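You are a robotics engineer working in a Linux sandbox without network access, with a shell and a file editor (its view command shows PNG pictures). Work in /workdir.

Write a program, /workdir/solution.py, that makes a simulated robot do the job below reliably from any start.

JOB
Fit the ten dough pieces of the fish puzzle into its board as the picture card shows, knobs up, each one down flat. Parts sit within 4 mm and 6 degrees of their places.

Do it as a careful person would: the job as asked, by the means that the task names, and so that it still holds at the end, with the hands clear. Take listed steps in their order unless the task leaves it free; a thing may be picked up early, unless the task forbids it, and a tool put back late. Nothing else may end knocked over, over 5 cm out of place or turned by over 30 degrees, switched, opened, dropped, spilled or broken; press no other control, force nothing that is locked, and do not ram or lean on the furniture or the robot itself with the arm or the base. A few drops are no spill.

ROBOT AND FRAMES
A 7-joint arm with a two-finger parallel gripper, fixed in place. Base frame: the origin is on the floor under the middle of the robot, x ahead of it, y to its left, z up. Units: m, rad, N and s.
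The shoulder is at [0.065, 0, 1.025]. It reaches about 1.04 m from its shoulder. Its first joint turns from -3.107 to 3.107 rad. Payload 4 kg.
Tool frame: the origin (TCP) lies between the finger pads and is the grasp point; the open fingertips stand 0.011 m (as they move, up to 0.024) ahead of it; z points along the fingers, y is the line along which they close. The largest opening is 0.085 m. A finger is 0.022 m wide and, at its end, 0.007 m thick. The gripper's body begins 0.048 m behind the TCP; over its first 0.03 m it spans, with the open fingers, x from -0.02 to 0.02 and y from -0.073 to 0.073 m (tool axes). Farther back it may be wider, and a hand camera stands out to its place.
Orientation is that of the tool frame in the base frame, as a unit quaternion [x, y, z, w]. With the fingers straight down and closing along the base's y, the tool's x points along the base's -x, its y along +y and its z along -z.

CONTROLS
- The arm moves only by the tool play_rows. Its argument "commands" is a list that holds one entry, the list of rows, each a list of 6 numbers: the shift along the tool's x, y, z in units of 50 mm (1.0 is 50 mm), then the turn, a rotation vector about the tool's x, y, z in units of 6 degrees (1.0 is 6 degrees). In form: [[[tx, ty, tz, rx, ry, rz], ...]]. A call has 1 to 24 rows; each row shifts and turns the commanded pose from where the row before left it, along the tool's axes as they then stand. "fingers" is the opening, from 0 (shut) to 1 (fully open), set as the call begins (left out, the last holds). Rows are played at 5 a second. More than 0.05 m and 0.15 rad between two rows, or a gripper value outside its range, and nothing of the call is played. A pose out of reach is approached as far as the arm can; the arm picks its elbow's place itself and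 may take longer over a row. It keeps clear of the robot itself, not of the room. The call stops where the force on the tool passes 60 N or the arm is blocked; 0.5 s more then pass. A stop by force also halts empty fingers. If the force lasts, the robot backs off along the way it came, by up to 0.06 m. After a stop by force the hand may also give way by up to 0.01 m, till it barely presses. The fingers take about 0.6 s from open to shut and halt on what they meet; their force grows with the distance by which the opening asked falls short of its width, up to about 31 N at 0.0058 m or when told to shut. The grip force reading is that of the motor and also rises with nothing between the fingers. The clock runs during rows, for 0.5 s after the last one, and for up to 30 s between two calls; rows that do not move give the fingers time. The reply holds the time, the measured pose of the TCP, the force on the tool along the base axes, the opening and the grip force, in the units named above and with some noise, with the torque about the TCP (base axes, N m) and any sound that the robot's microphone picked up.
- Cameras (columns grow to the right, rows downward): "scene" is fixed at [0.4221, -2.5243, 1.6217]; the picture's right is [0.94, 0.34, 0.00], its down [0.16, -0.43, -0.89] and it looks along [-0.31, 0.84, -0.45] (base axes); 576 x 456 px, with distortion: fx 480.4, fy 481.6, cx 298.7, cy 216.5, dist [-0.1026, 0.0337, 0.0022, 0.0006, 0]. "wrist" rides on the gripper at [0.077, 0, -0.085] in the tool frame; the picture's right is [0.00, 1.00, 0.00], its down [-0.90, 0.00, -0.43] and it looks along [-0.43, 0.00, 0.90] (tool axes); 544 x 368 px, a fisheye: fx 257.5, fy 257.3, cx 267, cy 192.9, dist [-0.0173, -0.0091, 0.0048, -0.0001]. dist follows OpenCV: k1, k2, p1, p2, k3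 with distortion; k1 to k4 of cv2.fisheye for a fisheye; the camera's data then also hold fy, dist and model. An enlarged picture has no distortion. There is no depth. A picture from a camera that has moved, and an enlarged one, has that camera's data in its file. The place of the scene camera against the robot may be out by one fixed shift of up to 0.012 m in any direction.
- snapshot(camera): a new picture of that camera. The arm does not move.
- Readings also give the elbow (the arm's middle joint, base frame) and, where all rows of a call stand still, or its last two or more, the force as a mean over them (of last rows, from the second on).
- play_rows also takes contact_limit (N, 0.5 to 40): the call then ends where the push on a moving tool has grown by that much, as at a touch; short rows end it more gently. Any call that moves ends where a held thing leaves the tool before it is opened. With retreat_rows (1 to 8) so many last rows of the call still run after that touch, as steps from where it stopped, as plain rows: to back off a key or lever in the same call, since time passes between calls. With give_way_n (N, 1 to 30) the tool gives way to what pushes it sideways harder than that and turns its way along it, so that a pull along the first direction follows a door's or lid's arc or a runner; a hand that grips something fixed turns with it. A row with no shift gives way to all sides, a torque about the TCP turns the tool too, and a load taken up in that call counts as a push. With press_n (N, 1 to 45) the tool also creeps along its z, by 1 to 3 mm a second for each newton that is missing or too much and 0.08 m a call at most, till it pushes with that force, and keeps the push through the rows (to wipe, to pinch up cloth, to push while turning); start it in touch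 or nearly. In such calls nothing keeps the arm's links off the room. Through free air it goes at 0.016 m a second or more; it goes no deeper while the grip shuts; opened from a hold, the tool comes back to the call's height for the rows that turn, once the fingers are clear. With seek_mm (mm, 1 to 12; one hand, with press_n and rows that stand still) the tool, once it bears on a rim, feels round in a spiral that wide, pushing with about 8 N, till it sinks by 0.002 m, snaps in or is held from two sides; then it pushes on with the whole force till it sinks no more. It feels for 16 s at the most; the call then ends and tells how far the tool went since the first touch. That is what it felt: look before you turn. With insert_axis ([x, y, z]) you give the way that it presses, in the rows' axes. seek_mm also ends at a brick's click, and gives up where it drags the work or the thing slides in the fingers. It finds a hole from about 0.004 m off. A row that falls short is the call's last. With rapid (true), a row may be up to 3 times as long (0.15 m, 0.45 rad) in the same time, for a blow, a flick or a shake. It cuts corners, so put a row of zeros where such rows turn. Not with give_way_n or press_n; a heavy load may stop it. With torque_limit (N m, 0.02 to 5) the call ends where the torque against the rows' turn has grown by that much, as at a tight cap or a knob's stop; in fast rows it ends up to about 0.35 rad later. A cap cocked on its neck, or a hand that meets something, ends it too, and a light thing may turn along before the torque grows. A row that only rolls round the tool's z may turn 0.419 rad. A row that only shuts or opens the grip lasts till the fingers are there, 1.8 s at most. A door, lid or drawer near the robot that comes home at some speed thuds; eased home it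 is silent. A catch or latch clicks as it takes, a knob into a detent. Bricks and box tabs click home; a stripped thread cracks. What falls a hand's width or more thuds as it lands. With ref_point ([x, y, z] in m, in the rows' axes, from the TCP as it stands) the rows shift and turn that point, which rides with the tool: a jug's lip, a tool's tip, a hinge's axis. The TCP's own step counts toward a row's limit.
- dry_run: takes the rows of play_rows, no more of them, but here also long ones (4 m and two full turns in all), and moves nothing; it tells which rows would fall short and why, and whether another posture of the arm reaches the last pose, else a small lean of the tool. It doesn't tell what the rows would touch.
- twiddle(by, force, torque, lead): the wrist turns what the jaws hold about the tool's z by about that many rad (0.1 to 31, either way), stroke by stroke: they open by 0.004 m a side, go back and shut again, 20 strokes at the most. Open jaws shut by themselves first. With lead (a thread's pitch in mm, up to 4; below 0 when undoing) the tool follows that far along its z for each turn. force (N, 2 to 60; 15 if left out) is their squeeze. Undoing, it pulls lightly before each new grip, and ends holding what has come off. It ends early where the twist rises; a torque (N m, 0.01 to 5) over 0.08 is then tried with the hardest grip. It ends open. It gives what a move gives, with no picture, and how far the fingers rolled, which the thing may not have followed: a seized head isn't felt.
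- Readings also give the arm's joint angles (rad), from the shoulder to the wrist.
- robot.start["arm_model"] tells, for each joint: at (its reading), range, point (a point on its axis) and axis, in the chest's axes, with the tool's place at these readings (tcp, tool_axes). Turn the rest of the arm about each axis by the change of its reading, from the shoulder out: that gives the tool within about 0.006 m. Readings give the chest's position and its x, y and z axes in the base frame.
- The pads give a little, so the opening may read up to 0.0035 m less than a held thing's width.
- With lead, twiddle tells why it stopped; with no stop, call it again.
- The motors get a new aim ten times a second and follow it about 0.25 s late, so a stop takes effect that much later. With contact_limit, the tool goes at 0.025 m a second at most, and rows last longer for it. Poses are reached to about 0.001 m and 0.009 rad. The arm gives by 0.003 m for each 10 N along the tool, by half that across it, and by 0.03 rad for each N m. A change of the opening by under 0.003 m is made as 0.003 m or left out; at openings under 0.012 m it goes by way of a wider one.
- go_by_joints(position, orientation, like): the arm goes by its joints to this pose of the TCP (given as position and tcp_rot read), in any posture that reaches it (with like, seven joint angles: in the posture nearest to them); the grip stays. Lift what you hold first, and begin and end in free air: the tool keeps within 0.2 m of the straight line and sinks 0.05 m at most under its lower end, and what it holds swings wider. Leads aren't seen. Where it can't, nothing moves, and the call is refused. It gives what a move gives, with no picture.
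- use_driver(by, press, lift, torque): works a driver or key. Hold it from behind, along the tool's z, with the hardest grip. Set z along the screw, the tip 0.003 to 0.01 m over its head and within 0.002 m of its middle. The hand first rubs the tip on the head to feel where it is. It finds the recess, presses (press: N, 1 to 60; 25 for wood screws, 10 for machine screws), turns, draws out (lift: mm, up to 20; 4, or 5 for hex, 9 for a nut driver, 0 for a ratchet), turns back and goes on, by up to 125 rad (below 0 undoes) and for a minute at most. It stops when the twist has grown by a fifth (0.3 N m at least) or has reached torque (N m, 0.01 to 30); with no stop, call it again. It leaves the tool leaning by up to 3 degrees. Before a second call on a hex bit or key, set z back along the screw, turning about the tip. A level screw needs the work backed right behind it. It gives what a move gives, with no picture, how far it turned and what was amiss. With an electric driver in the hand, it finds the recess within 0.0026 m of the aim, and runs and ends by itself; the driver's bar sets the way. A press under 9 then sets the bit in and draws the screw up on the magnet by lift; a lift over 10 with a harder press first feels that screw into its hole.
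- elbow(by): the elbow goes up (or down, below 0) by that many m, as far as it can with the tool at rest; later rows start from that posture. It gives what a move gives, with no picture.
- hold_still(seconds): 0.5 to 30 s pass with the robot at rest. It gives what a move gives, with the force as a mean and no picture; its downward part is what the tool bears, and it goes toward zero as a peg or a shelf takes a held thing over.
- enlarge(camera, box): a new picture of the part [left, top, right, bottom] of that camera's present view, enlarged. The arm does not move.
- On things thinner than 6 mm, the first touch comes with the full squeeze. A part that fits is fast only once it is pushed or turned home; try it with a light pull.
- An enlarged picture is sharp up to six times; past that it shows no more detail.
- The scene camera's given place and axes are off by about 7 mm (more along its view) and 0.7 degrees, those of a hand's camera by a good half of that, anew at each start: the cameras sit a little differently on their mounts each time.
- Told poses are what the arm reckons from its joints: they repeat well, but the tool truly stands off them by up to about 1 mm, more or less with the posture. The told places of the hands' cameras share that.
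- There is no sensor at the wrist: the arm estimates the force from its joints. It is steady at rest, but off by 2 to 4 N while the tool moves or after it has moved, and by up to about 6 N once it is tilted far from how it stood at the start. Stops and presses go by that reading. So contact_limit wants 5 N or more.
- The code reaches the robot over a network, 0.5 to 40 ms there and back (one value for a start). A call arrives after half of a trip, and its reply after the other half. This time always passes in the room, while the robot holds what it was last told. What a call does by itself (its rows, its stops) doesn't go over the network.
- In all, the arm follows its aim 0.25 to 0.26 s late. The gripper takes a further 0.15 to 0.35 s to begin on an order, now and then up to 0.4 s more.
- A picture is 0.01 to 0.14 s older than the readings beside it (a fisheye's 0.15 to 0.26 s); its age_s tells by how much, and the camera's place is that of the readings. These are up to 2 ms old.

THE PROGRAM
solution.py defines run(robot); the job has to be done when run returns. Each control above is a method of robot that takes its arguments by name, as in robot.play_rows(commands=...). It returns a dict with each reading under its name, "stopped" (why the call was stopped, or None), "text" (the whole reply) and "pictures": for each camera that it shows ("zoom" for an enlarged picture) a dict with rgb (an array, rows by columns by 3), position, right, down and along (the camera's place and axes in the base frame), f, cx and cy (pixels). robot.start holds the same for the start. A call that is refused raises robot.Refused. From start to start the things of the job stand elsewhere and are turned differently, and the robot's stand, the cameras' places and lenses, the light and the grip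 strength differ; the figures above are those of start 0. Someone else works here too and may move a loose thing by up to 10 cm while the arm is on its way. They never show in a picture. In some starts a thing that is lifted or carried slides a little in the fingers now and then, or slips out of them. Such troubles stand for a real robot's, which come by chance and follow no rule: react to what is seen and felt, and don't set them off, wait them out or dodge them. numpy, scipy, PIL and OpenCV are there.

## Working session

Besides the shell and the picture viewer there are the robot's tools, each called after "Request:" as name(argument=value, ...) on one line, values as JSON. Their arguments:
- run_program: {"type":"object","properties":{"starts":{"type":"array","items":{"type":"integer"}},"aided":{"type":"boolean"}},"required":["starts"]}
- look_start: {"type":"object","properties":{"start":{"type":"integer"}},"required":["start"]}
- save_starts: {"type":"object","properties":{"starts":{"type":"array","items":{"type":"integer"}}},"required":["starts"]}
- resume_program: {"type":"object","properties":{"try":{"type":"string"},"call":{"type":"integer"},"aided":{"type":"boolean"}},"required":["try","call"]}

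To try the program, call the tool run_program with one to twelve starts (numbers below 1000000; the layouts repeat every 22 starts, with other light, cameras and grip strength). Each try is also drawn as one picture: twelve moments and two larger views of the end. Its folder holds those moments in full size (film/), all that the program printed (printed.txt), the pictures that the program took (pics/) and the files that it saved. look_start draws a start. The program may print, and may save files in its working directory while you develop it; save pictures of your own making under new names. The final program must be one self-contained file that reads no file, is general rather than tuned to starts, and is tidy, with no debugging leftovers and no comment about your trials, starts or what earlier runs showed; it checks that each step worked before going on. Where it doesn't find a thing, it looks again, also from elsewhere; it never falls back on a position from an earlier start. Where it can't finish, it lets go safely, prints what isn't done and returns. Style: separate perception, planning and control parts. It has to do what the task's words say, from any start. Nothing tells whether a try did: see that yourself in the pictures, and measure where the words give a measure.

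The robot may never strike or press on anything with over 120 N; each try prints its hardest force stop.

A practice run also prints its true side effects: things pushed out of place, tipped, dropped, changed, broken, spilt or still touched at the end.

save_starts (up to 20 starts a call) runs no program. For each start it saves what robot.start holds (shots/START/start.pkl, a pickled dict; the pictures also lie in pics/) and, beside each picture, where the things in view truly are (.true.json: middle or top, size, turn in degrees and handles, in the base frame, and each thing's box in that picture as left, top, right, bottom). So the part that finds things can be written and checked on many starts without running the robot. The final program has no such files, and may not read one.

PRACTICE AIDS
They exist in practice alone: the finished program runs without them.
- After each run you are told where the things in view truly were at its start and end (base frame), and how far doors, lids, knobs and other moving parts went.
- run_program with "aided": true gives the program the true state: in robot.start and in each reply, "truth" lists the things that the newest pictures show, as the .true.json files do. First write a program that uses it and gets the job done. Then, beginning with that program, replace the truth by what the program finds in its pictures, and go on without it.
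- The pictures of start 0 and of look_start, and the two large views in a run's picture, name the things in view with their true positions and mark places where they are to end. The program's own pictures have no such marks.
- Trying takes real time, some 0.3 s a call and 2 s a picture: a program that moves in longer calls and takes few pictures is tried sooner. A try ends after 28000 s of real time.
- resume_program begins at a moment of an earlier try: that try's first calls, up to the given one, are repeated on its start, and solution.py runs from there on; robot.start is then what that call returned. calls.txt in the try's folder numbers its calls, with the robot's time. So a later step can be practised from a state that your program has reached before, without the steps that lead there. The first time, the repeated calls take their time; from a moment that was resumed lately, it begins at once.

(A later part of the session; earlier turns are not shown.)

Request:
run_program(starts=[101,102,103,104,105,106,107,108,109,110,111,112])

```text
start 101: the program ran to its end; ended at 520 s after 488 calls; force stops 0; side effects: none; picture: runs/088_start101/film.png
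truly, at the start (base frame, m): puzzle board middle [0.589, 0.47, 0.738], turned -43.0 degrees; puzzle piece middle [0.38, 0.405, 0.747], turned 163.0 degrees; puzzle piece middle [0.666, 0.132, 0.747], turned -113.0 degrees; puzzle piece middle [0.456, 0.729, 0.747], turned 34.0 degrees; puzzle piece middle [0.501, 0.223, 0.747], turned 132.0 degrees; puzzle piece middle [0.375, 0.627, 0.747], turned 48.0 degrees; puzzle piece middle [0.691, 0.28, 0.747], turned 115.0 degrees; puzzle piece middle [0.266, 0.473, 0.747], turned -94.0 degrees; puzzle piece middle [0.756, 0.208, 0.747], turned -29.0 degrees; puzzle piece middle [0.338, 0.536, 0.747], turned -178.0 degrees
truly, at the end (base frame, m): puzzle board middle [0.589, 0.47, 0.738], turned -43.0 degrees; puzzle piece middle [0.522, 0.534, 0.755], turned -44.0 degrees; puzzle piece middle [0.579, 0.521, 0.755], turned -43.0 degrees; puzzle piece middle [0.541, 0.481, 0.755], turned -43.0 degrees; puzzle piece middle [0.614, 0.486, 0.755], turned -43.0 degrees; puzzle piece middle [0.578, 0.447, 0.755], turned -43.0 degrees; puzzle piece middle [0.628, 0.437, 0.755], turned -43.0 degrees; puzzle piece middle [0.68, 0.421, 0.755], turned -42.0 degrees; puzzle piece middle [0.641, 0.383, 0.755], turned -43.0 degrees; puzzle piece middle [0.648, 0.513, 0.755], turned -43.0 degrees; puzzle piece middle [0.548, 0.414, 0.755], turned -43.0 degrees; picture card middle [0.846, 0.594, 0.858], turned -46.0 degrees
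All ten pieces are down flat in their places.

start 102: the program ran to its end; ended at 532 s after 518 calls; force stops 0; side effects: none; picture: runs/088_start102/film.png
truly, at the start (base frame, m): puzzle board middle [0.426, 0.437, 0.738], turned -44.0 degrees; puzzle piece middle [0.613, 0.317, 0.747], turned -58.0 degrees; puzzle piece middle [0.186, 0.349, 0.747], turned -162.0 degrees; puzzle piece middle [0.419, 0.145, 0.747], turned -110.0 degrees; puzzle piece middle [0.317, 0.67, 0.747], turned -71.0 degrees; puzzle piece middle [0.314, 0.27, 0.747], turned 62.0 degrees; puzzle piece middle [0.143, 0.492, 0.747], turned -107.0 degrees; puzzle piece middle [0.06, 0.436, 0.747], turned 87.0 degrees; puzzle piece middle [0.543, 0.133, 0.747], turned 125.0 degrees; puzzle piece middle [0.158, 0.649, 0.747], turned 32.0 degrees
truly, at the end (base frame, m): puzzle board middle [0.426, 0.437, 0.738], turned -44.0 degrees; puzzle piece middle [0.359, 0.503, 0.755], turned -44.0 degrees; puzzle piece middle [0.416, 0.488, 0.755], turned -43.0 degrees; puzzle piece middle [0.378, 0.449, 0.755], turned -43.0 degrees; puzzle piece middle [0.451, 0.452, 0.755], turned -44.0 degrees; puzzle piece middle [0.413, 0.415, 0.755], turned -43.0 degrees; puzzle piece middle [0.463, 0.404, 0.755], turned -45.0 degrees; puzzle piece middle [0.515, 0.387, 0.755], turned -45.0 degrees; puzzle piece middle [0.476, 0.349, 0.755], turned -44.0 degrees; puzzle piece middle [0.486, 0.479, 0.755], turned -44.0 degrees; puzzle piece middle [0.384, 0.382, 0.755], turned -44.0 degrees; picture card middle [0.647, 0.556, 0.858], turned -43.0 degrees
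The red upper front: a move was cut short (stopped in row 5: the held thing left the tool; the commanded pose is now the measured one).
The pink lower middle: a move was cut short (stopped in row 5: the held thing left the tool; the commanded pose is now the measured one).
All ten pieces are down flat in their places.

start 103: the program ran to its end; ended at 458 s after 444 calls; force stops 0; side effects: none; picture: runs/088_start103/film.png
truly, at the start (base frame, m): puzzle board middle [0.547, 0.476, 0.738], turned -48.0 degrees; puzzle piece middle [0.358, 0.381, 0.747], turned 99.0 degrees; puzzle piece middle [0.467, 0.242, 0.747], turned 141.0 degrees; puzzle piece middle [0.336, 0.612, 0.747], turned 92.0 degrees; puzzle piece middle [0.618, 0.217, 0.747], turned -18.0 degrees; puzzle piece middle [0.148, 0.459, 0.747], turned 40.0 degrees; puzzle piece middle [0.737, 0.187, 0.747], turned -15.0 degrees; puzzle piece middle [0.257, 0.532, 0.747], turned 23.0 degrees; puzzle piece middle [0.611, 0.081, 0.747], turned 17.0 degrees; puzzle piece middle [0.185, 0.656, 0.747], turned -78.0 degrees
truly, at the end (base frame, m): puzzle board middle [0.547, 0.476, 0.738], turned -48.0 degrees; puzzle piece middle [0.485, 0.546, 0.755], turned -48.0 degrees; puzzle piece middle [0.541, 0.528, 0.755], turned -47.0 degrees; puzzle piece middle [0.499, 0.491, 0.755], turned -48.0 degrees; puzzle piece middle [0.573, 0.489, 0.755], turned -48.0 degrees; puzzle piece middle [0.533, 0.455, 0.755], turned -47.0 degrees; puzzle piece middle [0.581, 0.44, 0.755], turned -48.0 degrees; puzzle piece middle [0.632, 0.42, 0.755], turned -49.0 degrees; puzzle piece middle [0.59, 0.385, 0.755], turned -48.0 degrees; puzzle piece middle [0.61, 0.513, 0.755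], turned -49.0 degrees; puzzle piece middle [0.501, 0.425, 0.755], turned -47.0 degrees; picture card middle [0.668, 0.69, 0.858], turned -46.0 degrees
truly, parts that move: mini oven door turns from 0 (shut) to 88 (open) degrees: -0 at the start, -0 to -0 on the way, -0 at the end; top drawer slides from 0 (shut) to 475 (open) mm: 0 at the start, 0 to 0 on the way, 0 at the end
All ten pieces are down flat in their places.

start 104: the program ran to its end; ended at 508 s after 485 calls; force stops 0; side effects: none; picture: runs/088_start104/film.png
truly, at the start (base frame, m): puzzle board middle [0.477, 0.336, 0.738], turned -45.0 degrees; puzzle piece middle [0.658, 0.16, 0.747], turned 162.0 degrees; puzzle piece middle [0.314, 0.149, 0.747], turned 138.0 degrees; puzzle piece middle [0.562, 0.081, 0.747], turned -21.0 degrees; puzzle piece middle [0.292, 0.258, 0.747], turned 93.0 degrees; puzzle piece middle [0.441, 0.099, 0.747], turned 69.0 degrees; puzzle piece middle [0.272, 0.493, 0.747], turned -102.0 degrees; puzzle piece middle [0.738, 0.305, 0.747], turned -90.0 degrees; puzzle piece middle [0.192, 0.327, 0.747], turned 31.0 degrees; puzzle piece middle [0.542, -0.022, 0.747], turned -60.0 degrees; puzzle piece middle [0.105, 0.428, 0.747], turned -54.0 degrees; picture card middle [0.618, 0.568, 0.858], turned -47.0 degrees
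truly, at the end (base frame, m): puzzle board middle [0.477, 0.336, 0.738], turned -45.0 degrees; puzzle piece middle [0.411, 0.402, 0.755], turned -44.0 degrees; puzzle piece middle [0.467, 0.387, 0.755], turned -43.0 degrees; puzzle piece middle [0.429, 0.348, 0.755], turned -44.0 degrees; puzzle piece middle [0.502, 0.351, 0.755], turned -44.0 degrees; puzzle piece middle [0.464, 0.314, 0.755], turned -44.0 degrees; puzzle piece middle [0.514, 0.302, 0.755], turned -45.0 degrees; puzzle piece middle [0.565, 0.285, 0.755], turned -45.0 degrees; puzzle piece middle [0.525, 0.247, 0.755], turned -44.0 degrees; puzzle piece middle [0.538, 0.377, 0.755], turned -45.0 degrees; puzzle piece middle [0.434, 0.283, 0.755], turned -44.0 degrees; picture card middle [0.618, 0.568, 0.858], turned -47.0 degrees
All ten pieces are down flat in their places.

start 105: the program ran to its end; ended at 508 s after 477 calls; force stops 0; side effects: none; picture: runs/088_start105/film.png
truly, at the start (base frame, m): puzzle board middle [0.476, 0.441, 0.738], turned -40.0 degrees; puzzle piece middle [0.754, 0.37, 0.747], turned 18.0 degrees; puzzle piece middle [0.232, 0.418, 0.747], turned -146.0 degrees; puzzle piece middle [0.537, 0.093, 0.747], turned 141.0 degrees; puzzle piece middle [0.241, 0.756, 0.747], turned 156.0 degrees; puzzle piece middle [0.302, 0.276, 0.747], turned 90.0 degrees; puzzle piece middle [0.328, 0.629, 0.747], turned 102.0 degrees; puzzle piece middle [0.414, 0.237, 0.747], turned 144.0 degrees; puzzle piece middle [0.095, 0.543, 0.747], turned 125.0 degrees; puzzle piece middle [0.478, 0.183, 0.747], turned -73.0 degrees; puzzle piece middle [0.232, 0.531, 0.747], turned -60.0 degrees
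truly, at the end (base frame, m): puzzle board middle [0.476, 0.441, 0.738], turned -40.0 degrees; puzzle piece middle [0.405, 0.501, 0.755], turned -39.0 degrees; puzzle piece middle [0.462, 0.491, 0.755], turned -39.0 degrees; puzzle piece middle [0.428, 0.448, 0.755], turned -39.0 degrees; puzzle piece middle [0.499, 0.458, 0.755], turned -40.0 degrees; puzzle piece middle [0.465, 0.417, 0.755], turned -39.0 degrees; puzzle piece middle [0.516, 0.41, 0.755], turned -40.0 degrees; puzzle piece middle [0.57, 0.397, 0.755], turned -41.0 degrees; puzzle piece middle [0.533, 0.357, 0.755], turned -39.0 degrees; puzzle piece middle [0.533, 0.487, 0.755], turned -39.0 degrees; puzzle piece middle [0.439, 0.382, 0.755], turned -40.0 degrees; picture card middle [0.653, 0.637, 0.858], turned -39.0 degrees
All ten pieces are down flat in their places.

start 106: the program ran to its end; ended at 635 s after 584 calls; force stops 0; side effects: none; picture: runs/088_start106/film.png
truly, at the start (base frame, m): puzzle board middle [0.519, 0.375, 0.738], turned -44.0 degrees; puzzle piece middle [0.694, 0.232, 0.747], turned -13.0 degrees; puzzle piece middle [0.286, 0.304, 0.747], turned 31.0 degrees; puzzle piece middle [0.781, 0.166, 0.747], turned 45.0 degrees; puzzle piece middle [0.397, 0.66, 0.747], turned -61.0 degrees; puzzle piece middle [0.439, 0.197, 0.747], turned -30.0 degrees; puzzle piece middle [0.329, 0.515, 0.747], turned -15.0 degrees; puzzle piece middle [0.615, 0.02, 0.747], turned -167.0 degrees; puzzle piece middle [0.257, 0.411, 0.747], turned -17.0 degrees; puzzle piece middle [0.527, 0.108, 0.747], turned 149.0 degrees; puzzle piece middle [0.173, 0.491, 0.747], turned -76.0 degrees
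truly, at the end (base frame, m): puzzle board middle [0.519, 0.375, 0.738], turned -44.0 degrees; puzzle piece middle [0.452, 0.44, 0.755], turned -44.0 degrees; puzzle piece middle [0.509, 0.426, 0.755], turned -45.0 degrees; puzzle piece middle [0.471, 0.387, 0.755], turned -44.0 degrees; puzzle piece middle [0.543, 0.39, 0.755], turned -45.0 degrees; puzzle piece middle [0.506, 0.352, 0.755], turned -45.0 degrees; puzzle piece middle [0.556, 0.341, 0.755], turned -44.0 degrees; puzzle piece middle [0.607, 0.324, 0.755], turned -43.0 degrees; puzzle piece middle [0.568, 0.287, 0.755], turned -46.0 degrees; puzzle piece middle [0.579, 0.416, 0.755], turned -43.0 degrees; puzzle piece middle [0.173, 0.491, 0.747], turned -76.0 degrees; picture card middle [0.771, 0.506, 0.858], turned -51.0 degrees
truly, parts that move: mini oven door turns from 0 (shut) to 88 (open) degrees: -0 at the start, -0 to -0 on the way, -0 at the end; top drawer slides from 0 (shut) to 475 (open) mm: 0 at the start, 0 to 0 on the way, 0 at the end
The orange lower tail: a move was cut short (stopped in row 2: the held thing left the tool; the commanded pose is now the measured one).
Setback: the arm does not get there.
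The red upper front: a move was cut short (stopped in row 8: the held thing left the tool; the commanded pose is now the measured one).
Not in place: red belly fin.

start 107: the program ran to its end; ended at 651 s after 585 calls; force stops 0; side effects: none; picture: runs/088_start107/film.png
truly, at the start (base frame, m): puzzle board middle [0.552, 0.39, 0.738], turned -44.0 degrees; puzzle piece middle [0.645, 0.128, 0.747], turned 54.0 degrees; puzzle piece middle [0.341, 0.289, 0.747], turned 145.0 degrees; puzzle piece middle [0.473, 0.134, 0.747], turned -97.0 degrees; puzzle piece middle [0.326, 0.697, 0.747], turned 162.0 degrees; puzzle piece middle [0.403, 0.2, 0.747], turned -66.0 degrees; puzzle piece middle [0.291, 0.495, 0.747], turned -59.0 degrees; puzzle piece middle [0.757, 0.192, 0.747], turned -150.0 degrees; puzzle piece middle [0.244, 0.375, 0.747], turned -141.0 degrees; puzzle piece middle [0.596, 0.036, 0.747], turned -173.0 degrees; puzzle piece middle [0.272, 0.597, 0.747], turned 162.0 degrees
truly, at the end (base frame, m): puzzle board middle [0.552, 0.39, 0.738], turned -44.0 degrees; puzzle piece middle [0.485, 0.455, 0.755], turned -43.0 degrees; puzzle piece middle [0.542, 0.441, 0.755], turned -43.0 degrees; puzzle piece middle [0.504, 0.402, 0.755], turned -44.0 degrees; puzzle piece middle [0.576, 0.406, 0.755], turned -43.0 degrees; puzzle piece middle [0.541, 0.368, 0.755], turned -42.0 degrees; puzzle piece middle [0.59, 0.357, 0.755], turned -43.0 degrees; puzzle piece middle [0.642, 0.341, 0.755], turned -43.0 degrees; puzzle piece middle [0.604, 0.304, 0.755], turned -44.0 degrees; puzzle piece middle [0.612, 0.432, 0.755], turned -43.0 degrees; puzzle piece middle [0.512, 0.336, 0.755], turned -42.0 degrees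; picture card middle [0.693, 0.608, 0.858], turned -43.0 degrees
The red belly fin: it is not where it was.
The pink lower middle: a move was cut short (stopped in row 5: the held thing left the tool; the commanded pose is now the measured one).
The pink lower middle: the grip is too weak.
All ten pieces are down flat in their places.

start 108: the program ran to its end; ended at 583 s after 560 calls; force stops 0; side effects: none; picture: runs/088_start108/film.png
truly, at the start (base frame, m): puzzle board middle [0.555, 0.39, 0.738], turned -46.0 degrees; puzzle piece middle [0.45, 0.58, 0.747], turned -9.0 degrees; puzzle piece middle [0.772, 0.11, 0.747], turned -38.0 degrees; puzzle piece middle [0.31, 0.613, 0.747], turned 166.0 degrees; puzzle piece middle [0.399, 0.306, 0.747], turned -47.0 degrees; puzzle piece middle [0.297, 0.456, 0.747], turned 142.0 degrees; puzzle piece middle [0.714, 0.224, 0.747], turned 61.0 degrees; puzzle piece middle [0.502, 0.184, 0.747], turned 152.0 degrees; puzzle piece middle [0.653, 0.069, 0.747], turned 76.0 degrees; puzzle piece middle [0.237, 0.51, 0.747], turned -97.0 degrees
truly, at the end (base frame, m): puzzle board middle [0.555, 0.39, 0.738], turned -46.0 degrees; puzzle piece middle [0.491, 0.458, 0.755], turned -46.0 degrees; puzzle piece middle [0.547, 0.442, 0.755], turned -47.0 degrees; puzzle piece middle [0.507, 0.404, 0.755], turned -46.0 degrees; puzzle piece middle [0.579, 0.405, 0.755], turned -46.0 degrees; puzzle piece middle [0.541, 0.368, 0.755], turned -48.0 degrees; puzzle piece middle [0.591, 0.355, 0.755], turned -47.0 degrees; puzzle piece middle [0.643, 0.337, 0.755], turned -47.0 degrees; puzzle piece middle [0.601, 0.301, 0.755], turned -46.0 degrees; puzzle piece middle [0.617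, 0.43, 0.755], turned -46.0 degrees; puzzle piece middle [0.511, 0.337, 0.755], turned -46.0 degrees; picture card middle [0.75, 0.575, 0.858], turned -39.0 degrees
The red upper front: it is not where it was.
The blue lower front: the grip is too weak.
The yellow head: the grip is too weak.
The orange upper middle: the grip is too weak.
All ten pieces are down flat in their places.

start 109: the program ran to its end; ended at 485 s after 461 calls; force stops 0; side effects: none; picture: runs/088_start109/film.png
truly, at the start (base frame, m): puzzle board middle [0.494, 0.369, 0.738], turned -36.0 degrees; puzzle piece middle [0.662, 0.177, 0.747], turned 160.0 degrees; puzzle piece middle [0.302, 0.231, 0.747], turned 64.0 degrees; puzzle piece middle [0.492, 0.018, 0.747], turned -141.0 degrees; puzzle piece middle [0.209, 0.462, 0.747], turned 50.0 degrees; puzzle piece middle [0.416, 0.104, 0.747], turned 43.0 degrees; puzzle piece middle [0.325, 0.534, 0.747], turned 94.0 degrees; puzzle piece middle [0.597, 0.081, 0.747], turned 6.0 degrees; puzzle piece middle [0.212, 0.294, 0.747], turned -127.0 degrees; puzzle piece middle [0.655, 0.011, 0.747], turned -115.0 degrees; puzzle piece middle [0.116, 0.348, 0.747], turned 3.0 degrees
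truly, at the end (base frame, m): puzzle board middle [0.494, 0.369, 0.738], turned -36.0 degrees; puzzle piece middle [0.419, 0.425, 0.755], turned -36.0 degrees; puzzle piece middle [0.477, 0.419, 0.755], turned -36.0 degrees; puzzle piece middle [0.445, 0.374, 0.755], turned -36.0 degrees; puzzle piece middle [0.516, 0.388, 0.755], turned -37.0 degrees; puzzle piece middle [0.485, 0.344, 0.755], turned -36.0 degrees; puzzle piece middle [0.536, 0.341, 0.755], turned -36.0 degrees; puzzle piece middle [0.59, 0.332, 0.755], turned -35.0 degrees; puzzle piece middle [0.556, 0.289, 0.755], turned -36.0 degrees; puzzle piece middle [0.548, 0.419, 0.755], turned -36.0 degrees; puzzle piece middle [0.46, 0.309, 0.755], turned -36.0 degrees; picture card middle [0.687, 0.546, 0.858], turned -42.0 degrees
truly, parts that move: mini oven door turns from 0 (shut) to 88 (open) degrees: -0 at the start, -0 to -0 on the way, -0 at the end; top drawer slides from 0 (shut) to 475 (open) mm: 0 at the start, 0 to 0 on the way, 0 at the end
All ten pieces are down flat in their places.

start 110: the program ran to its end; ended at 637 s after 589 calls; force stops 0; side effects: none; picture: runs/088_start110/film.png
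truly, at the start (base frame, m): puzzle board middle [0.47, 0.436, 0.738], turned -43.0 degrees; puzzle piece middle [0.701, 0.204, 0.747], turned -49.0 degrees; puzzle piece middle [0.408, 0.248, 0.747], turned -160.0 degrees; puzzle piece middle [0.459, 0.137, 0.747], turned 34.0 degrees; puzzle piece middle [0.308, 0.74, 0.747], turned 21.0 degrees; puzzle piece middle [0.532, 0.074, 0.747], turned -75.0 degrees; puzzle piece middle [0.222, 0.676, 0.747], turned 166.0 degrees; puzzle piece middle [0.56, 0.203, 0.747], turned 51.0 degrees; puzzle piece middle [0.212, 0.435, 0.747], turned 80.0 degrees; puzzle piece middle [0.629, 0.29, 0.747], turned -131.0 degrees; puzzle piece middle [0.089, 0.548, 0.747], turned 162.0 degrees
truly, at the end (base frame, m): puzzle board middle [0.47, 0.436, 0.738], turned -43.0 degrees; puzzle piece middle [0.402, 0.499, 0.755], turned -42.0 degrees; puzzle piece middle [0.459, 0.487, 0.755], turned -42.0 degrees; puzzle piece middle [0.422, 0.446, 0.755], turned -42.0 degrees; puzzle piece middle [0.494, 0.452, 0.755], turned -43.0 degrees; puzzle piece middle [0.458, 0.413, 0.755], turned -42.0 degrees; puzzle piece middle [0.508, 0.404, 0.755], turned -42.0 degrees; puzzle piece middle [0.561, 0.388, 0.755], turned -42.0 degrees; puzzle piece middle [0.522, 0.351, 0.755], turned -43.0 degrees; puzzle piece middle [0.529, 0.48, 0.755], turned -40.0 degrees; puzzle piece middle [0.429, 0.381, 0.755], turned -43.0 degrees; picture card middle [0.612, 0.7, 0.858], turned -44.0 degrees
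truly, parts that move: mini oven door turns from 0 (shut) to 88 (open) degrees: -0 at the start, -0 to -0 on the way, -0 at the end; top drawer slides from 0 (shut) to 475 (open) mm: 0 at the start, 0 to 0 on the way, 0 at the end; second drawer slides from 0 (shut) to 475 (open) mm: 0 at the start, 0 to 0 on the way, 0 at the end
The blue top fin: the grip is too weak.
The blue top fin: the grip is too weak.
The blue top fin: the grip is too weak.
The green rear: the grip is too weak.
All ten pieces are down flat in their places.

start 111: the program ran to its end; ended at 509 s after 478 calls; force stops 0; side effects: none; picture: runs/088_start111/film.png
truly, at the start (base frame, m): puzzle board middle [0.439, 0.486, 0.738], turned -40.0 degrees; puzzle piece middle [0.577, 0.261, 0.747], turned 6.0 degrees; puzzle piece middle [0.248, 0.331, 0.747], turned 46.0 degrees; puzzle piece middle [0.665, 0.348, 0.747], turned 70.0 degrees; puzzle piece middle [0.43, 0.788, 0.747], turned 71.0 degrees; puzzle piece middle [0.353, 0.295, 0.747], turned 100.0 degrees; puzzle piece middle [0.184, 0.41, 0.747], turned -125.0 degrees; puzzle piece middle [0.467, 0.114, 0.747], turned -101.0 degrees; puzzle piece middle [0.155, 0.551, 0.747], turned -84.0 degrees; puzzle piece middle [0.614, 0.137, 0.747], turned -8.0 degrees; puzzle piece middle [0.105, 0.485, 0.747], turned -139.0 degrees
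truly, at the end (base frame, m): puzzle board middle [0.439, 0.486, 0.738], turned -40.0 degrees; puzzle piece middle [0.367, 0.547, 0.755], turned -40.0 degrees; puzzle piece middle [0.424, 0.537, 0.755], turned -39.0 degrees; puzzle piece middle [0.389, 0.495, 0.755], turned -40.0 degrees; puzzle piece middle [0.462, 0.504, 0.755], turned -41.0 degrees; puzzle piece middle [0.428, 0.463, 0.755], turned -39.0 degrees; puzzle piece middle [0.478, 0.456, 0.755], turned -39.0 degrees; puzzle piece middle [0.532, 0.443, 0.755], turned -40.0 degrees; puzzle piece middle [0.494, 0.403, 0.755], turned -41.0 degrees; puzzle piece middle [0.496, 0.533, 0.755], turned -41.0 degrees; puzzle piece middle [0.4, 0.429, 0.755], turned -39.0 degrees; picture card middle [0.628, 0.641, 0.858], turned -43.0 degrees
truly, parts that move: mini oven door turns from 0 (shut) to 88 (open) degrees: -0 at the start, -0 to -0 on the way, -0 at the end
All ten pieces are down flat in their places.

start 112: the program ran to its end; ended at 705 s after 662 calls; force stops 0; side effects: none; picture: runs/088_start112/film.png
truly, at the start (base frame, m): puzzle board middle [0.528, 0.396, 0.738], turned -45.0 degrees; puzzle piece middle [0.875, 0.388, 0.747], turned 4.0 degrees; puzzle piece middle [0.35, 0.307, 0.747], turned 23.0 degrees; puzzle piece middle [0.617, 0.046, 0.747], turned 63.0 degrees; puzzle piece middle [0.315, 0.521, 0.747], turned -139.0 degrees; puzzle piece middle [0.654, 0.213, 0.747], turned 73.0 degrees; puzzle piece middle [0.318, 0.658, 0.747], turned -100.0 degrees; puzzle piece middle [0.495, 0.159, 0.747], turned 127.0 degrees; puzzle piece middle [0.258, 0.432, 0.747], turned 109.0 degrees; puzzle piece middle [0.788, 0.274, 0.747], turned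 -100.0 degrees; puzzle piece middle [0.152, 0.495, 0.747], turned -107.0 degrees
truly, at the end (base frame, m): puzzle board middle [0.528, 0.396, 0.738], turned -45.0 degrees; puzzle piece middle [0.463, 0.463, 0.755], turned -46.0 degrees; puzzle piece middle [0.519, 0.448, 0.755], turned -45.0 degrees; puzzle piece middle [0.48, 0.409, 0.755], turned -44.0 degrees; puzzle piece middle [0.553, 0.411, 0.755], turned -45.0 degrees; puzzle piece middle [0.516, 0.374, 0.755], turned -44.0 degrees; puzzle piece middle [0.565, 0.362, 0.755], turned -45.0 degrees; puzzle piece middle [0.618, 0.345, 0.755], turned -46.0 degrees; puzzle piece middle [0.577, 0.308, 0.755], turned -44.0 degrees; puzzle piece middle [0.589, 0.437, 0.755], turned -44.0 degrees; puzzle piece middle [0.487, 0.342, 0.755], turned -44.0 degrees; picture card middle [0.723, 0.617, 0.858], turned -53.0 degrees
The red upper front: the grip is too weak.
The blue lower front: a move was cut short (stopped in row 6: the held thing left the tool; the commanded pose is now the measured one).
The orange lower tail: a move was cut short (stopped in row 4: the held thing left the tool; the commanded pose is now the measured one).
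The purple upper tail: it is not where it was.
The purple upper tail: it is not seen in the fingers.
The red belly fin: the grip is too weak.
All ten pieces are down flat in their places.
```

View /workdir/runs/088_start106/film.png

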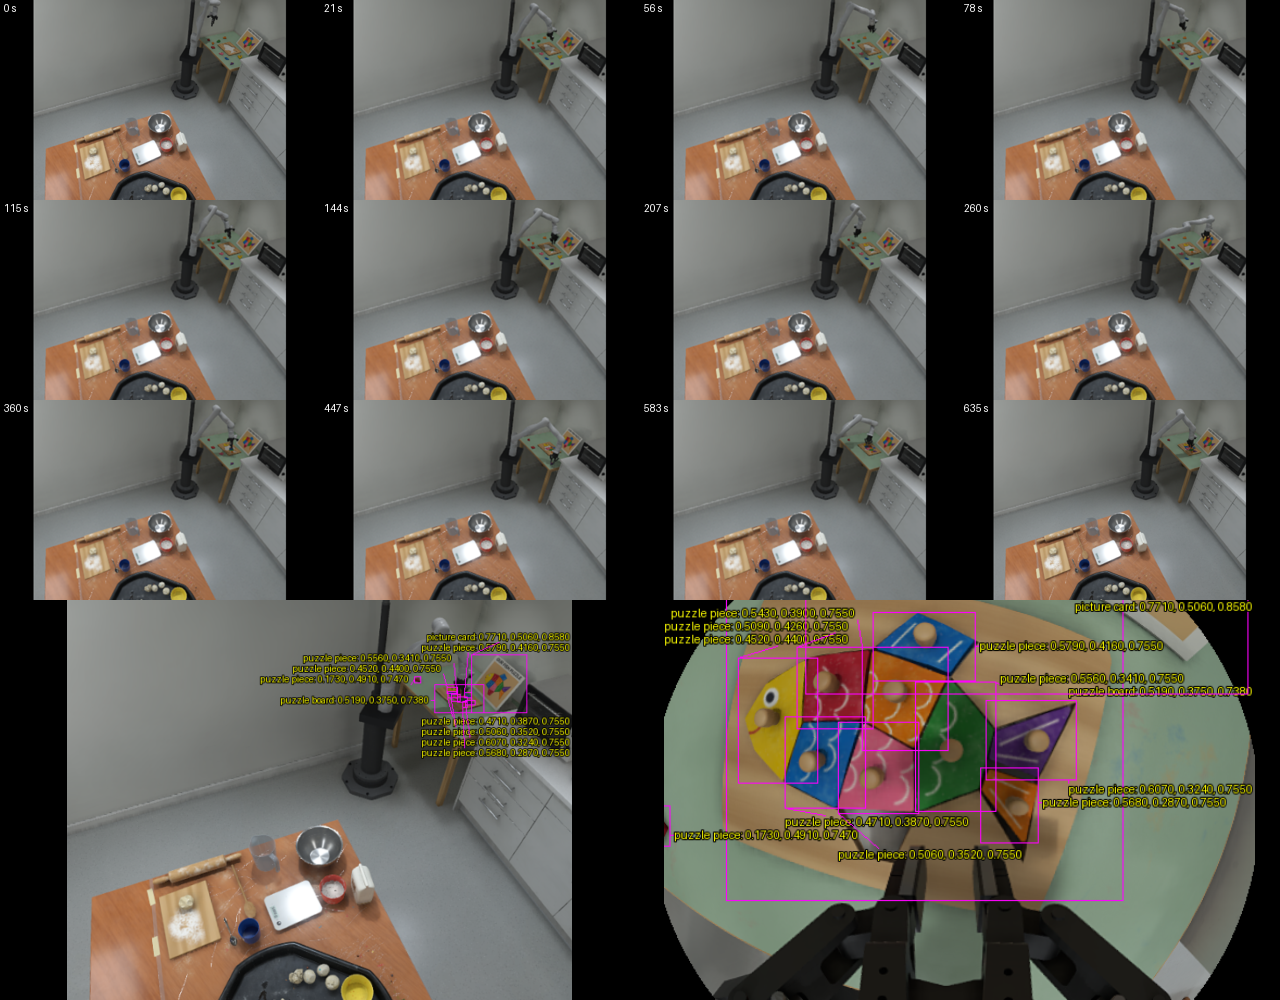

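```bash
cd /workdir/runs/088_start106 && ls && cat printed.txt && ls pics | wc -l && head -60 calls.txt | cut -c1-170
```

```text
calls.txt
film
film.png
pics
printed.txt
solution.py
The orange lower tail: a move was cut short (stopped in row 2: the held thing left the tool; the commanded pose is now the measured one).
Setback: the arm does not get there.
The red upper front: a move was cut short (stopped in row 8: the held thing left the tool; the commanded pose is now the measured one).
Not in place: red belly fin.
278
1 0.0 s snapshot
2 1.8 s play_rows
3 3.6 s play_rows
4 5.3 s play_rows
5 7.1 s play_rows
6 8.8 s play_rows
7 9.7 s go_by_joints
8 10.6 s play_rows
9 10.7 s snapshot
10 14.2 s play_rows
11 15.0 s go_by_joints
12 15.9 s play_rows
13 16.0 s snapshot
14 18.0 s play_rows
15 19.4 s elbow
16 21.4 s play_rows
17 22.2 s go_by_joints
18 23.1 s play_rows
19 23.2 s enlarge
20 24.8 s play_rows
21 26.0 s elbow
22 27.6 s play_rows
23 29.1 s play_rows
24 29.9 s go_by_joints
25 30.8 s play_rows
26 30.8 s enlarge
27 32.3 s play_rows
28 33.4 s elbow
29 34.1 s go_by_joints
30 35.1 s play_rows
31 35.1 s enlarge
32 36.7 s play_rows
33 38.3 s play_rows
34 39.8 s play_rows
35 40.5 s go_by_joints
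36 41.5 s play_rows
37 41.5 s enlarge
38 43.1 s play_rows
39 44.7 s play_rows
40 46.2 s play_rows
41 48.1 s elbow
42 48.9 s go_by_joints
43 49.9 s play_rows
44 49.9 s enlarge
45 51.5 s play_rows
46 52.3 s go_by_joints
47 53.2 s play_rows
48 53.3 s enlarge
49 54.9 s play_rows
50 56.5 s play_rows
51 58.0 s play_rows
52 58.9 s go_by_joints
53 59.8 s play_rows
54 59.8 s snapshot
55 60.1 s enlarge
56 60.4 s enlarge
57 60.8 s enlarge
58 61.3 s enlarge
59 61.7 s enlarge
60 62.0 s enlarge
```

```bash
cd /workdir/runs/088_start106 && grep -n snapshot calls.txt | awk '{print $1,$2}' | tr '\n' ';'; echo; ls pics | head -30 | tr '\n' ' '; echo; ls pics | grep wrist.png | tr '\n' ' '; tail -45 calls.txt | awk '{print $1,$2,$4}' | tr '\n' ';'; cat pics/$(ls pics | grep wrist.json | tail -1); cat /workdir/dev/base.py
```

```text
1:1 0.0;9:9 10.7;13:13 16.0;54:54 59.8;74:74 69.2;82:82 74.5;88:88 78.5;228:228 241.8;241:241 267.9;442:442 512.0;
000_scene.json 000_scene.png 000_wrist.json 000_wrist.png 001_wrist.json 001_wrist.png 011_wrist.json 011_wrist.png 016_wrist.json 016_wrist.png 023_zoom.json 023_zoom.png 031_zoom.json 031_zoom.png 037_zoom.json 037_zoom.png 044_zoom.json 044_zoom.png 052_zoom.json 052_zoom.png 057_zoom.json 057_zoom.png 064_wrist.json 064_wrist.png 065_zoom.json 065_zoom.png 066_zoom.json 066_zoom.png 067_zoom.json 067_zoom.png 
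000_wrist.png 001_wrist.png 011_wrist.png 016_wrist.png 064_wrist.png 086_wrist.png 095_wrist.png 102_wrist.png 260_wrist.png 275_wrist.png 488_wrist.png 540 609.9 enlarge;541 611.5 play_rows;542 612.7 play_rows;543 613.5 go_by_joints;544 614.4 play_rows;545 614.5 enlarge;546 614.6 enlarge;547 614.8 enlarge;548 614.9 enlarge;549 615.0 enlarge;550 615.1 enlarge;551 615.2 enlarge;552 615.3 enlarge;553 615.4 enlarge;554 615.5 enlarge;555 616.7 play_rows;556 617.6 play_rows;557 618.4 go_by_joints;558 619.4 play_rows;559 619.4 enlarge;560 621.0 play_rows;561 622.1 play_rows;562 622.9 go_by_joints;563 623.8 play_rows;564 623.9 enlarge;565 624.1 enlarge;566 624.2 enlarge;567 624.3 enlarge;568 624.4 enlarge;569 624.5 enlarge;570 624.6 enlarge;571 624.7 enlarge;572 624.8 enlarge;573 624.9 enlarge;574 626.3 play_rows;575 627.4 play_rows;576 628.2 go_by_joints;577 629.1 play_rows;578 629.2 enlarge;579 630.7 play_rows;580 631.8 play_rows;581 632.8 play_rows;582 633.5 go_by_joints;583 634.5 play_rows;584 634.5 enlarge;{"position": [0.288, 0.3028, 1.0102], "right": [0.171, 0.9853, 0.0008], "down": [0.9587, -0.1665, 0.2305], "along": [0.2272, -0.0387, -0.9731], "f": 257.5, "cx": 267.0, "cy": 192.9, "fy": 257.3, "dist": [-0.0173, -0.0091, 0.0048, -0.0001], "model": "fisheye", "age_s": 0.176}import sys,time,glob,pickle; sys.path.insert(0,'/workdir')
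import numpy as np
K=np.array([1e3,1e3,1e3,57.3,57.3,57.3])
for f in ('src/a_model.py','src/b1_view.py','src/b2_chart.py','src/b3_scene.py','src/c_planning.py'): exec(open('/workdir/'+f).read())
_h=open('/workdir/dev/x_head.py').read(); exec(_h[_h.index('def truth_pose'):])
np.set_printoptions(precision=2,suppress=True,linewidth=190,legacy='1.25')
def show(s): return f"{np.round(s.fit.params*np.r_[K,100],2)} {s.fit.support:.2f} {s.fit.length}+{s.fit.extra}"
def load(run):
    run=glob.glob('/workdir/runs/'+run)[0]
    L=pickle.load(open(run+'/log.pkl','rb')); W={}
    for l in L:
        class A: truth=l['truth']
        old=dict(W); upd(A,W); l['W']=dict(W); l['fresh']={k for k in W if W[k] is not old.get(k)}
    return L
def view_of(L,i):
    l=L[i]; p=dict(l['pic']); p['rgb']=cv2.imdecode(p['rgb'],1)
    c=camera_pose(p); return View(p,l['gains'],l.get('told',c),l['mount'],l['tool'],l['grip'])
def scene_of(L,i):
    d=L[i]['scene']; s=Scene(); s.height=d['height']; s.table=d['table'][0] if isinstance(d['table'],tuple) else d['table']; s.card=d['card']; s.board=d['board']
    s.hold=d['hold'] and Hold(PIECES[d['hold'][0]],*d['hold'][1:])
    for k in ('loose','seated','shapes','pinched'): setattr(s,k,{PIECES[j]:v for j,v in d[k].items()})
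    return s
def image(v,k=1): return cv2.resize(np.uint8(np.clip(v.rgb*1.2,0,255)),None,fx=k,fy=k)
def save(name,ims,cols=3):
    h=max(i.shape[0] for i in ims); w=max(i.shape[1] for i in ims); rows=-(-len(ims)//cols); o=np.zeros((rows*h,min(cols,len(ims))*w,3),np.uint8)
    for n,i in enumerate(ims): o[n//cols*h:n//cols*h+i.shape[0],n%cols*w:n%cols*w+i.shape[1]]=i
    cv2.imwrite(name,o[...,::-1])
def draw(v,rim,pose,solids=(),board=None,im=None,k=1):
    if im is None: im=image(v,k)
    P=carry_points(pose,rim.silhouette(carry_points(np.linalg.inv(pose),v.eye))[0]); h=v.hidden(P,solids)
    if board is not None: h|=v.sunken(P,board)
    for q,hh in zip(v.pixels(P),h):
        if abs(q).max()<5000: cv2.circle(im,tuple(np.int32((q*k+(k-1)/2)*16)),14,(255,0,255) if hh else (0,255,255),-1,cv2.LINE_AA,4)
    return im
def edges(v,rim,colour,pose,obscured,reach=1,im=None,k=1):
    """yellow: expected silhouette, green: agreeing edges, red: others"""
    if im is None: im=image(v,k)
    P=carry_points(pose,rim.silhouette(carry_points(np.linalg.inv(pose),v.eye))[0]); out=rim.silhouette(carry_points(np.linalg.inv(pose),v.eye))[1]@np.linalg.inv(pose[:3,:3])
    h=obscured(v,P+0.8*MM*out); t=Trace(v,Feature(rim,colour,obscured),pose,reach*MM)
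    def dot(q,c):
        if abs(q).max()<5000: cv2.circle(im,tuple(np.int32((q*k+(k-1)/2)*16)),20,c,-1,cv2.LINE_AA,4)
    for q,hh in zip(v.pixels(P),h):
        if not hh: dot(q,(0,0,0))
    if len(t.edges):
        for q,m,tol in zip(t.edges,t.misses(pose),t.tolerance): dot(q,(0,255,255) if abs(m)<1.8*tol else (255,0,255))
    return im
def piece_edges(S,v,piece,pose,shape,**k):
    sol=S.solids(v,but=piece)+[knob_solid(pose)]
    return edges(v,piece.rim,piece.colour,pose@shape,lambda v,p:v.hidden(p,sol)|v.sunken(p,S.board),**k)
def board_edges(S,v,pose,**k):
    sol=S.solids(v); return edges(v,BOARD_RIM,'wood',pose,lambda v,p:v.hidden(p,sol),**k)

def cases_of(runs,word):
    for r in runs:
      for d in sorted(glob.glob('/workdir/runs/'+r)):
        L=load(d.split('/')[-1]); seen=set()
        for t in open(d+'/out.txt').read().split('\n'):
            w=t.split()
            if w and w[0]=='pic': i=int(w[1])
            if w and w[0]==word and i not in seen: seen.add(i); yield d.split('/')[-1],L,i,t

def layout(s):
    d=pickle.load(open('/workdir/dev/layouts.pkl','rb'))[s]; sc=Scene(); sc.table=d['table'][0]; sc.card=d['card']; sc.board=d['board']
    sc.loose={PIECES[i]:v for i,v in d['loose'].items()}
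    return sc,Planner(d['start'],sc,frame((0.0767,0,-0.0847)))
PAL=np.array([(160,180,140),(255,255,255),(200,150,90),(255,255,0),(255,120,0),(255,0,0),(255,130,180),(0,160,0),(0,80,255),(130,0,200)],np.uint8)
def labels(v): return PAL[classify(cv2.blur(v.rgb,(3,3)),v.ceiling)]
TABLE_RGB=np.array(SURFACES['table'],float)
```

```bash
cd /workdir && cat src/b2_chart.py
```

```text
class Chart:
    """The colour labels of one or more views, laid out on a square of a level plane; -1 is unseen or all glare."""

    def __init__(self, views, centre, half, cell, solids=()):
        self.cell = cell
        steps = np.arange(-half, half + cell / 2, cell)
        x, y = np.meshgrid(centre[0] + steps, centre[1] + steps)
        self.points = np.stack([x, y, np.full_like(x, centre[2])], -1)
        self.labels = np.full(x.shape, -1)
        for view in views:
            pixels = view.pixels(self.points)
            rgb = cv2.GaussianBlur(view.sample(pixels), (0, 0), 0.7)
            fresh = view.inside(pixels) & (self.labels < 0) & (rgb < view.ceiling).any(-1)
            fresh[fresh] = ~view.hidden(self.points[fresh], solids)
            self.labels[fresh] = classify(rgb[fresh], view.ceiling)

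    def patches(self, colour, least_area, bridge):
        """The points of each connected patch of a colour, largest first; gaps of up to `bridge` cells are closed."""
        mask = cv2.morphologyEx(np.uint8(self.labels == LABEL[colour]), cv2.MORPH_CLOSE, np.ones((bridge, bridge)))
        _, numbers, stats, _ = cv2.connectedComponentsWithStats(mask, connectivity=4)
        areas = stats[1:, cv2.CC_STAT_AREA] * self.cell ** 2
        return [self.points[numbers == k + 1] for k in np.argsort(-areas) if areas[k] > least_area]

    def match(self, stencil, yaw):
        """The score (-1 to 1) and the pose of the place where a stencil fits best.

        The stencil lists, for each colour, polygons painted one over the other with a weight:
        positive (is that colour), negative (is not) or 0 (may be either).
        """
        rotation = turn(yaw * UP)[:2, :2]
        total, most = 0, 0
        for colour, polygons in stencil.items():
            polygons = [(outline @ rotation.T / self.cell, weight) for outline, weight in polygons]
            half = int(max(abs(outline).max() for outline, _ in polygons)) + 1
            kernel = np.zeros((2 * half + 1,) * 2, np.float32)
            for outline, weight in polygons:
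                cv2.fillPoly(kernel, [np.int32(np.round((outline + half) * 16))], weight, shift=4)
            evidence = np.float32(2 * (self.labels == LABEL[colour]) - 1 + (self.labels < 0))
            total = total + cv2.filter2D(evidence, -1, kernel, borderType=cv2.BORDER_CONSTANT)
            most += abs(kernel).sum()
        best = np.unravel_index(total.argmax(), total.shape)
        return Match(total[best] / most, flat(*self.points[best], yaw))


Match = namedtuple("Match", "score pose")


def best_of(matches):
    return max(matches, key=lambda match: match.score, default=Match(-1.0, None))


def strip(left, right, near, far):
    return np.array([(left, near), (right, near), (right, far), (left, far)])


TABLE_STENCIL = dict(
    table=[(grown(rectangle(TABLE_HALF), margin), weight) for margin, weight in ((0.02, -1), (0, 1), (-0.02, 0))])
BOARD_STENCIL = dict(
    wood=[(rectangle(BOARD_HALF), 1), (RECESS, -1)],
    table=[(grown(rectangle(BOARD_HALF), 0.02), 1), (grown(rectangle(BOARD_HALF), 0.004), 0)])
CARD_STENCIL = dict(
    white=[(strip(-0.168, 0.168, 0.001, 0.010), 0.5)],
    wood=[(strip(-0.145, 0.145, 0.022, 0.032), 2)],
    table=[(strip(-0.19, 0.19, -0.012, 0.012), 1), (strip(-0.174, 0.174, -0.003, 0.02), 0)])


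def find_table(views, shoulder):
    """The pose of the table top, with its y axis pointing away from the robot."""
    chart = Chart(views, np.r_[views[0].eye[:2], TABLE_HEIGHT], 0.8, 8 * MM)
    score, pose = best_of(chart.match(TABLE_STENCIL, yaw) for yaw in np.arange(0, 180, 1.5) * DEG)
    if score < 0.1:
        return None
    return pose if pose[:2, 1] @ (pose[:3, 3] - shoulder)[:2] > 0 else pose @ frame(axes=turn(np.pi * UP))


def find_card(view, table, board):
    """The middle of the card's lower edge, where it stands on the table.  The board's edge looks much like it."""
    chart = Chart([view], table[:3, 3], 0.5, 4 * MM, [prism(board, rectangle(BOARD_HALF), 0, BOARD_TOP)])
    match = best_of(chart.match(CARD_STENCIL, yaw_of(table) + yaw) for yaw in np.arange(-30, 31, 2) * DEG)
    return match.pose if match.score > 0.5 else None


def card_solid(card):
    leaning = card @ frame(axes=turn([-CARD_LEAN, 0, 0]))
    return prism(leaning, rectangle((CARD_HALF_WIDTH, 4 * MM)), 0, CARD_HEIGHT / np.cos(CARD_LEAN))


def match_board(view, centre, half, yaws, solids):
    chart = Chart([view], centre + BOARD_TOP * UP, half, 5 * MM, solids)
    match = best_of(chart.match(BOARD_STENCIL, yaw) for yaw in yaws)
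    return Match(match.score, nudged(match.pose, np.r_[-BOARD_TOP * UP, 0, 0, 0]))


def match_piece(view, outline, colour, around, solids):
    """The best fitting turns of a piece that lies level near a point, best first."""
    top = around + PIECE_TOP * UP
    chart = Chart([view], top, 0.07, 2 * MM, solids)
    parallax = (view.eye - top)[:2] / (view.eye - top)[2]
    matches = []
    for yaw in np.arange(0, 360, 5) * DEG:
        toward_eye = parallax @ turn(yaw * UP)[:2, :2]
        body = hull(outline, outline + PIECE_TOP * toward_eye)
        knob = rectangle((KNOB_RADIUS, KNOB_RADIUS))
        knob = hull(knob, knob - (KNOB_MIDDLE - PIECE_TOP) * toward_eye)
        stencil = [(grown(body, 7 * MM), -1), (grown(body, -chart.cell / 2), 1), (knob, 0)]
        score, pose = chart.match({colour: stencil}, yaw)
        matches.append(Match(score, flat(*pose[:2, 3], around[2], yaw)))
    peaks = [match for before, match, after in zip(matches[-1:] + matches, matches, matches[1:] + matches)
             if before.score <= match.score >= after.score]
    return sorted(peaks, key=lambda match: -match.score)


def match_solid(eyes, patches, corners):
    """Poses, in any attitude, in which a convex solid covers the patch that each eye sees on a level plane.

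    A match's score is the mean miss of its silhouettes in mm, negated.
    """
    angles = np.arange(0, 360, 15) * DEG
    directions = np.c_[np.cos(angles), np.sin(angles)]
    extents = np.array([(patch[:, :2] @ directions.T).max(0) for patch in patches])
    level, middle = patches[0][0, 2], corners.mean(0)

    def misses(points):
        shadows = [eye + (points - eye) * (eye[2] - level) / (eye[2] - points[..., 2:]) for eye in eyes]
        return (np.stack([(shadow[..., :2] @ directions.T).max(-2) for shadow in shadows], -2) - extents) / MM

    sights = unit(np.array([patch.mean(0) for patch in patches]) - eyes)
    across = np.eye(3) - sights[:, :, None] * sights[:, None]
    centre = np.linalg.lstsq(across.sum(0), np.einsum("nij,nj->i", across, eyes), rcond=None)[0]
    attitudes = Rotation.random(6000, 0).as_matrix()
    rough = misses(centre + (corners - middle) @ attitudes.transpose(0, 2, 1))
    rough -= rough @ directions @ directions.T * 2 / len(angles)    # whatever a shift would mend

    def refined(attitude):
        def pose_at(x):
            return nudged(frame(centre, attitude), x) @ frame(-middle)

        def errors(x):
            miss = misses(carry_points(pose_at(x), corners)).ravel() - 1    # the corners are rounded
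            return np.where(miss > 0, 0.6 * miss, miss)                     # and a part may be hidden

        solution = least_squares(errors, np.zeros(6), loss="soft_l1", x_scale=np.repeat([MM, 0.03], 3), max_nfev=25)
        return Match(-abs(solution.fun).mean(), pose_at(solution.x))

    # A flat solid looks much alike when it is turned in its own plane, or turned over.
    matches = [refined(attitude) for attitude in attitudes[np.argsort(abs(rough).mean((1, 2)))[:25]]]
    best = best_of(matches).pose[:3, :3]
    return matches + [refined(best @ turn([over, 0, 0]) @ turn(angle * UP))
                      for over in (0, np.pi) for angle in angles[::2]]
```

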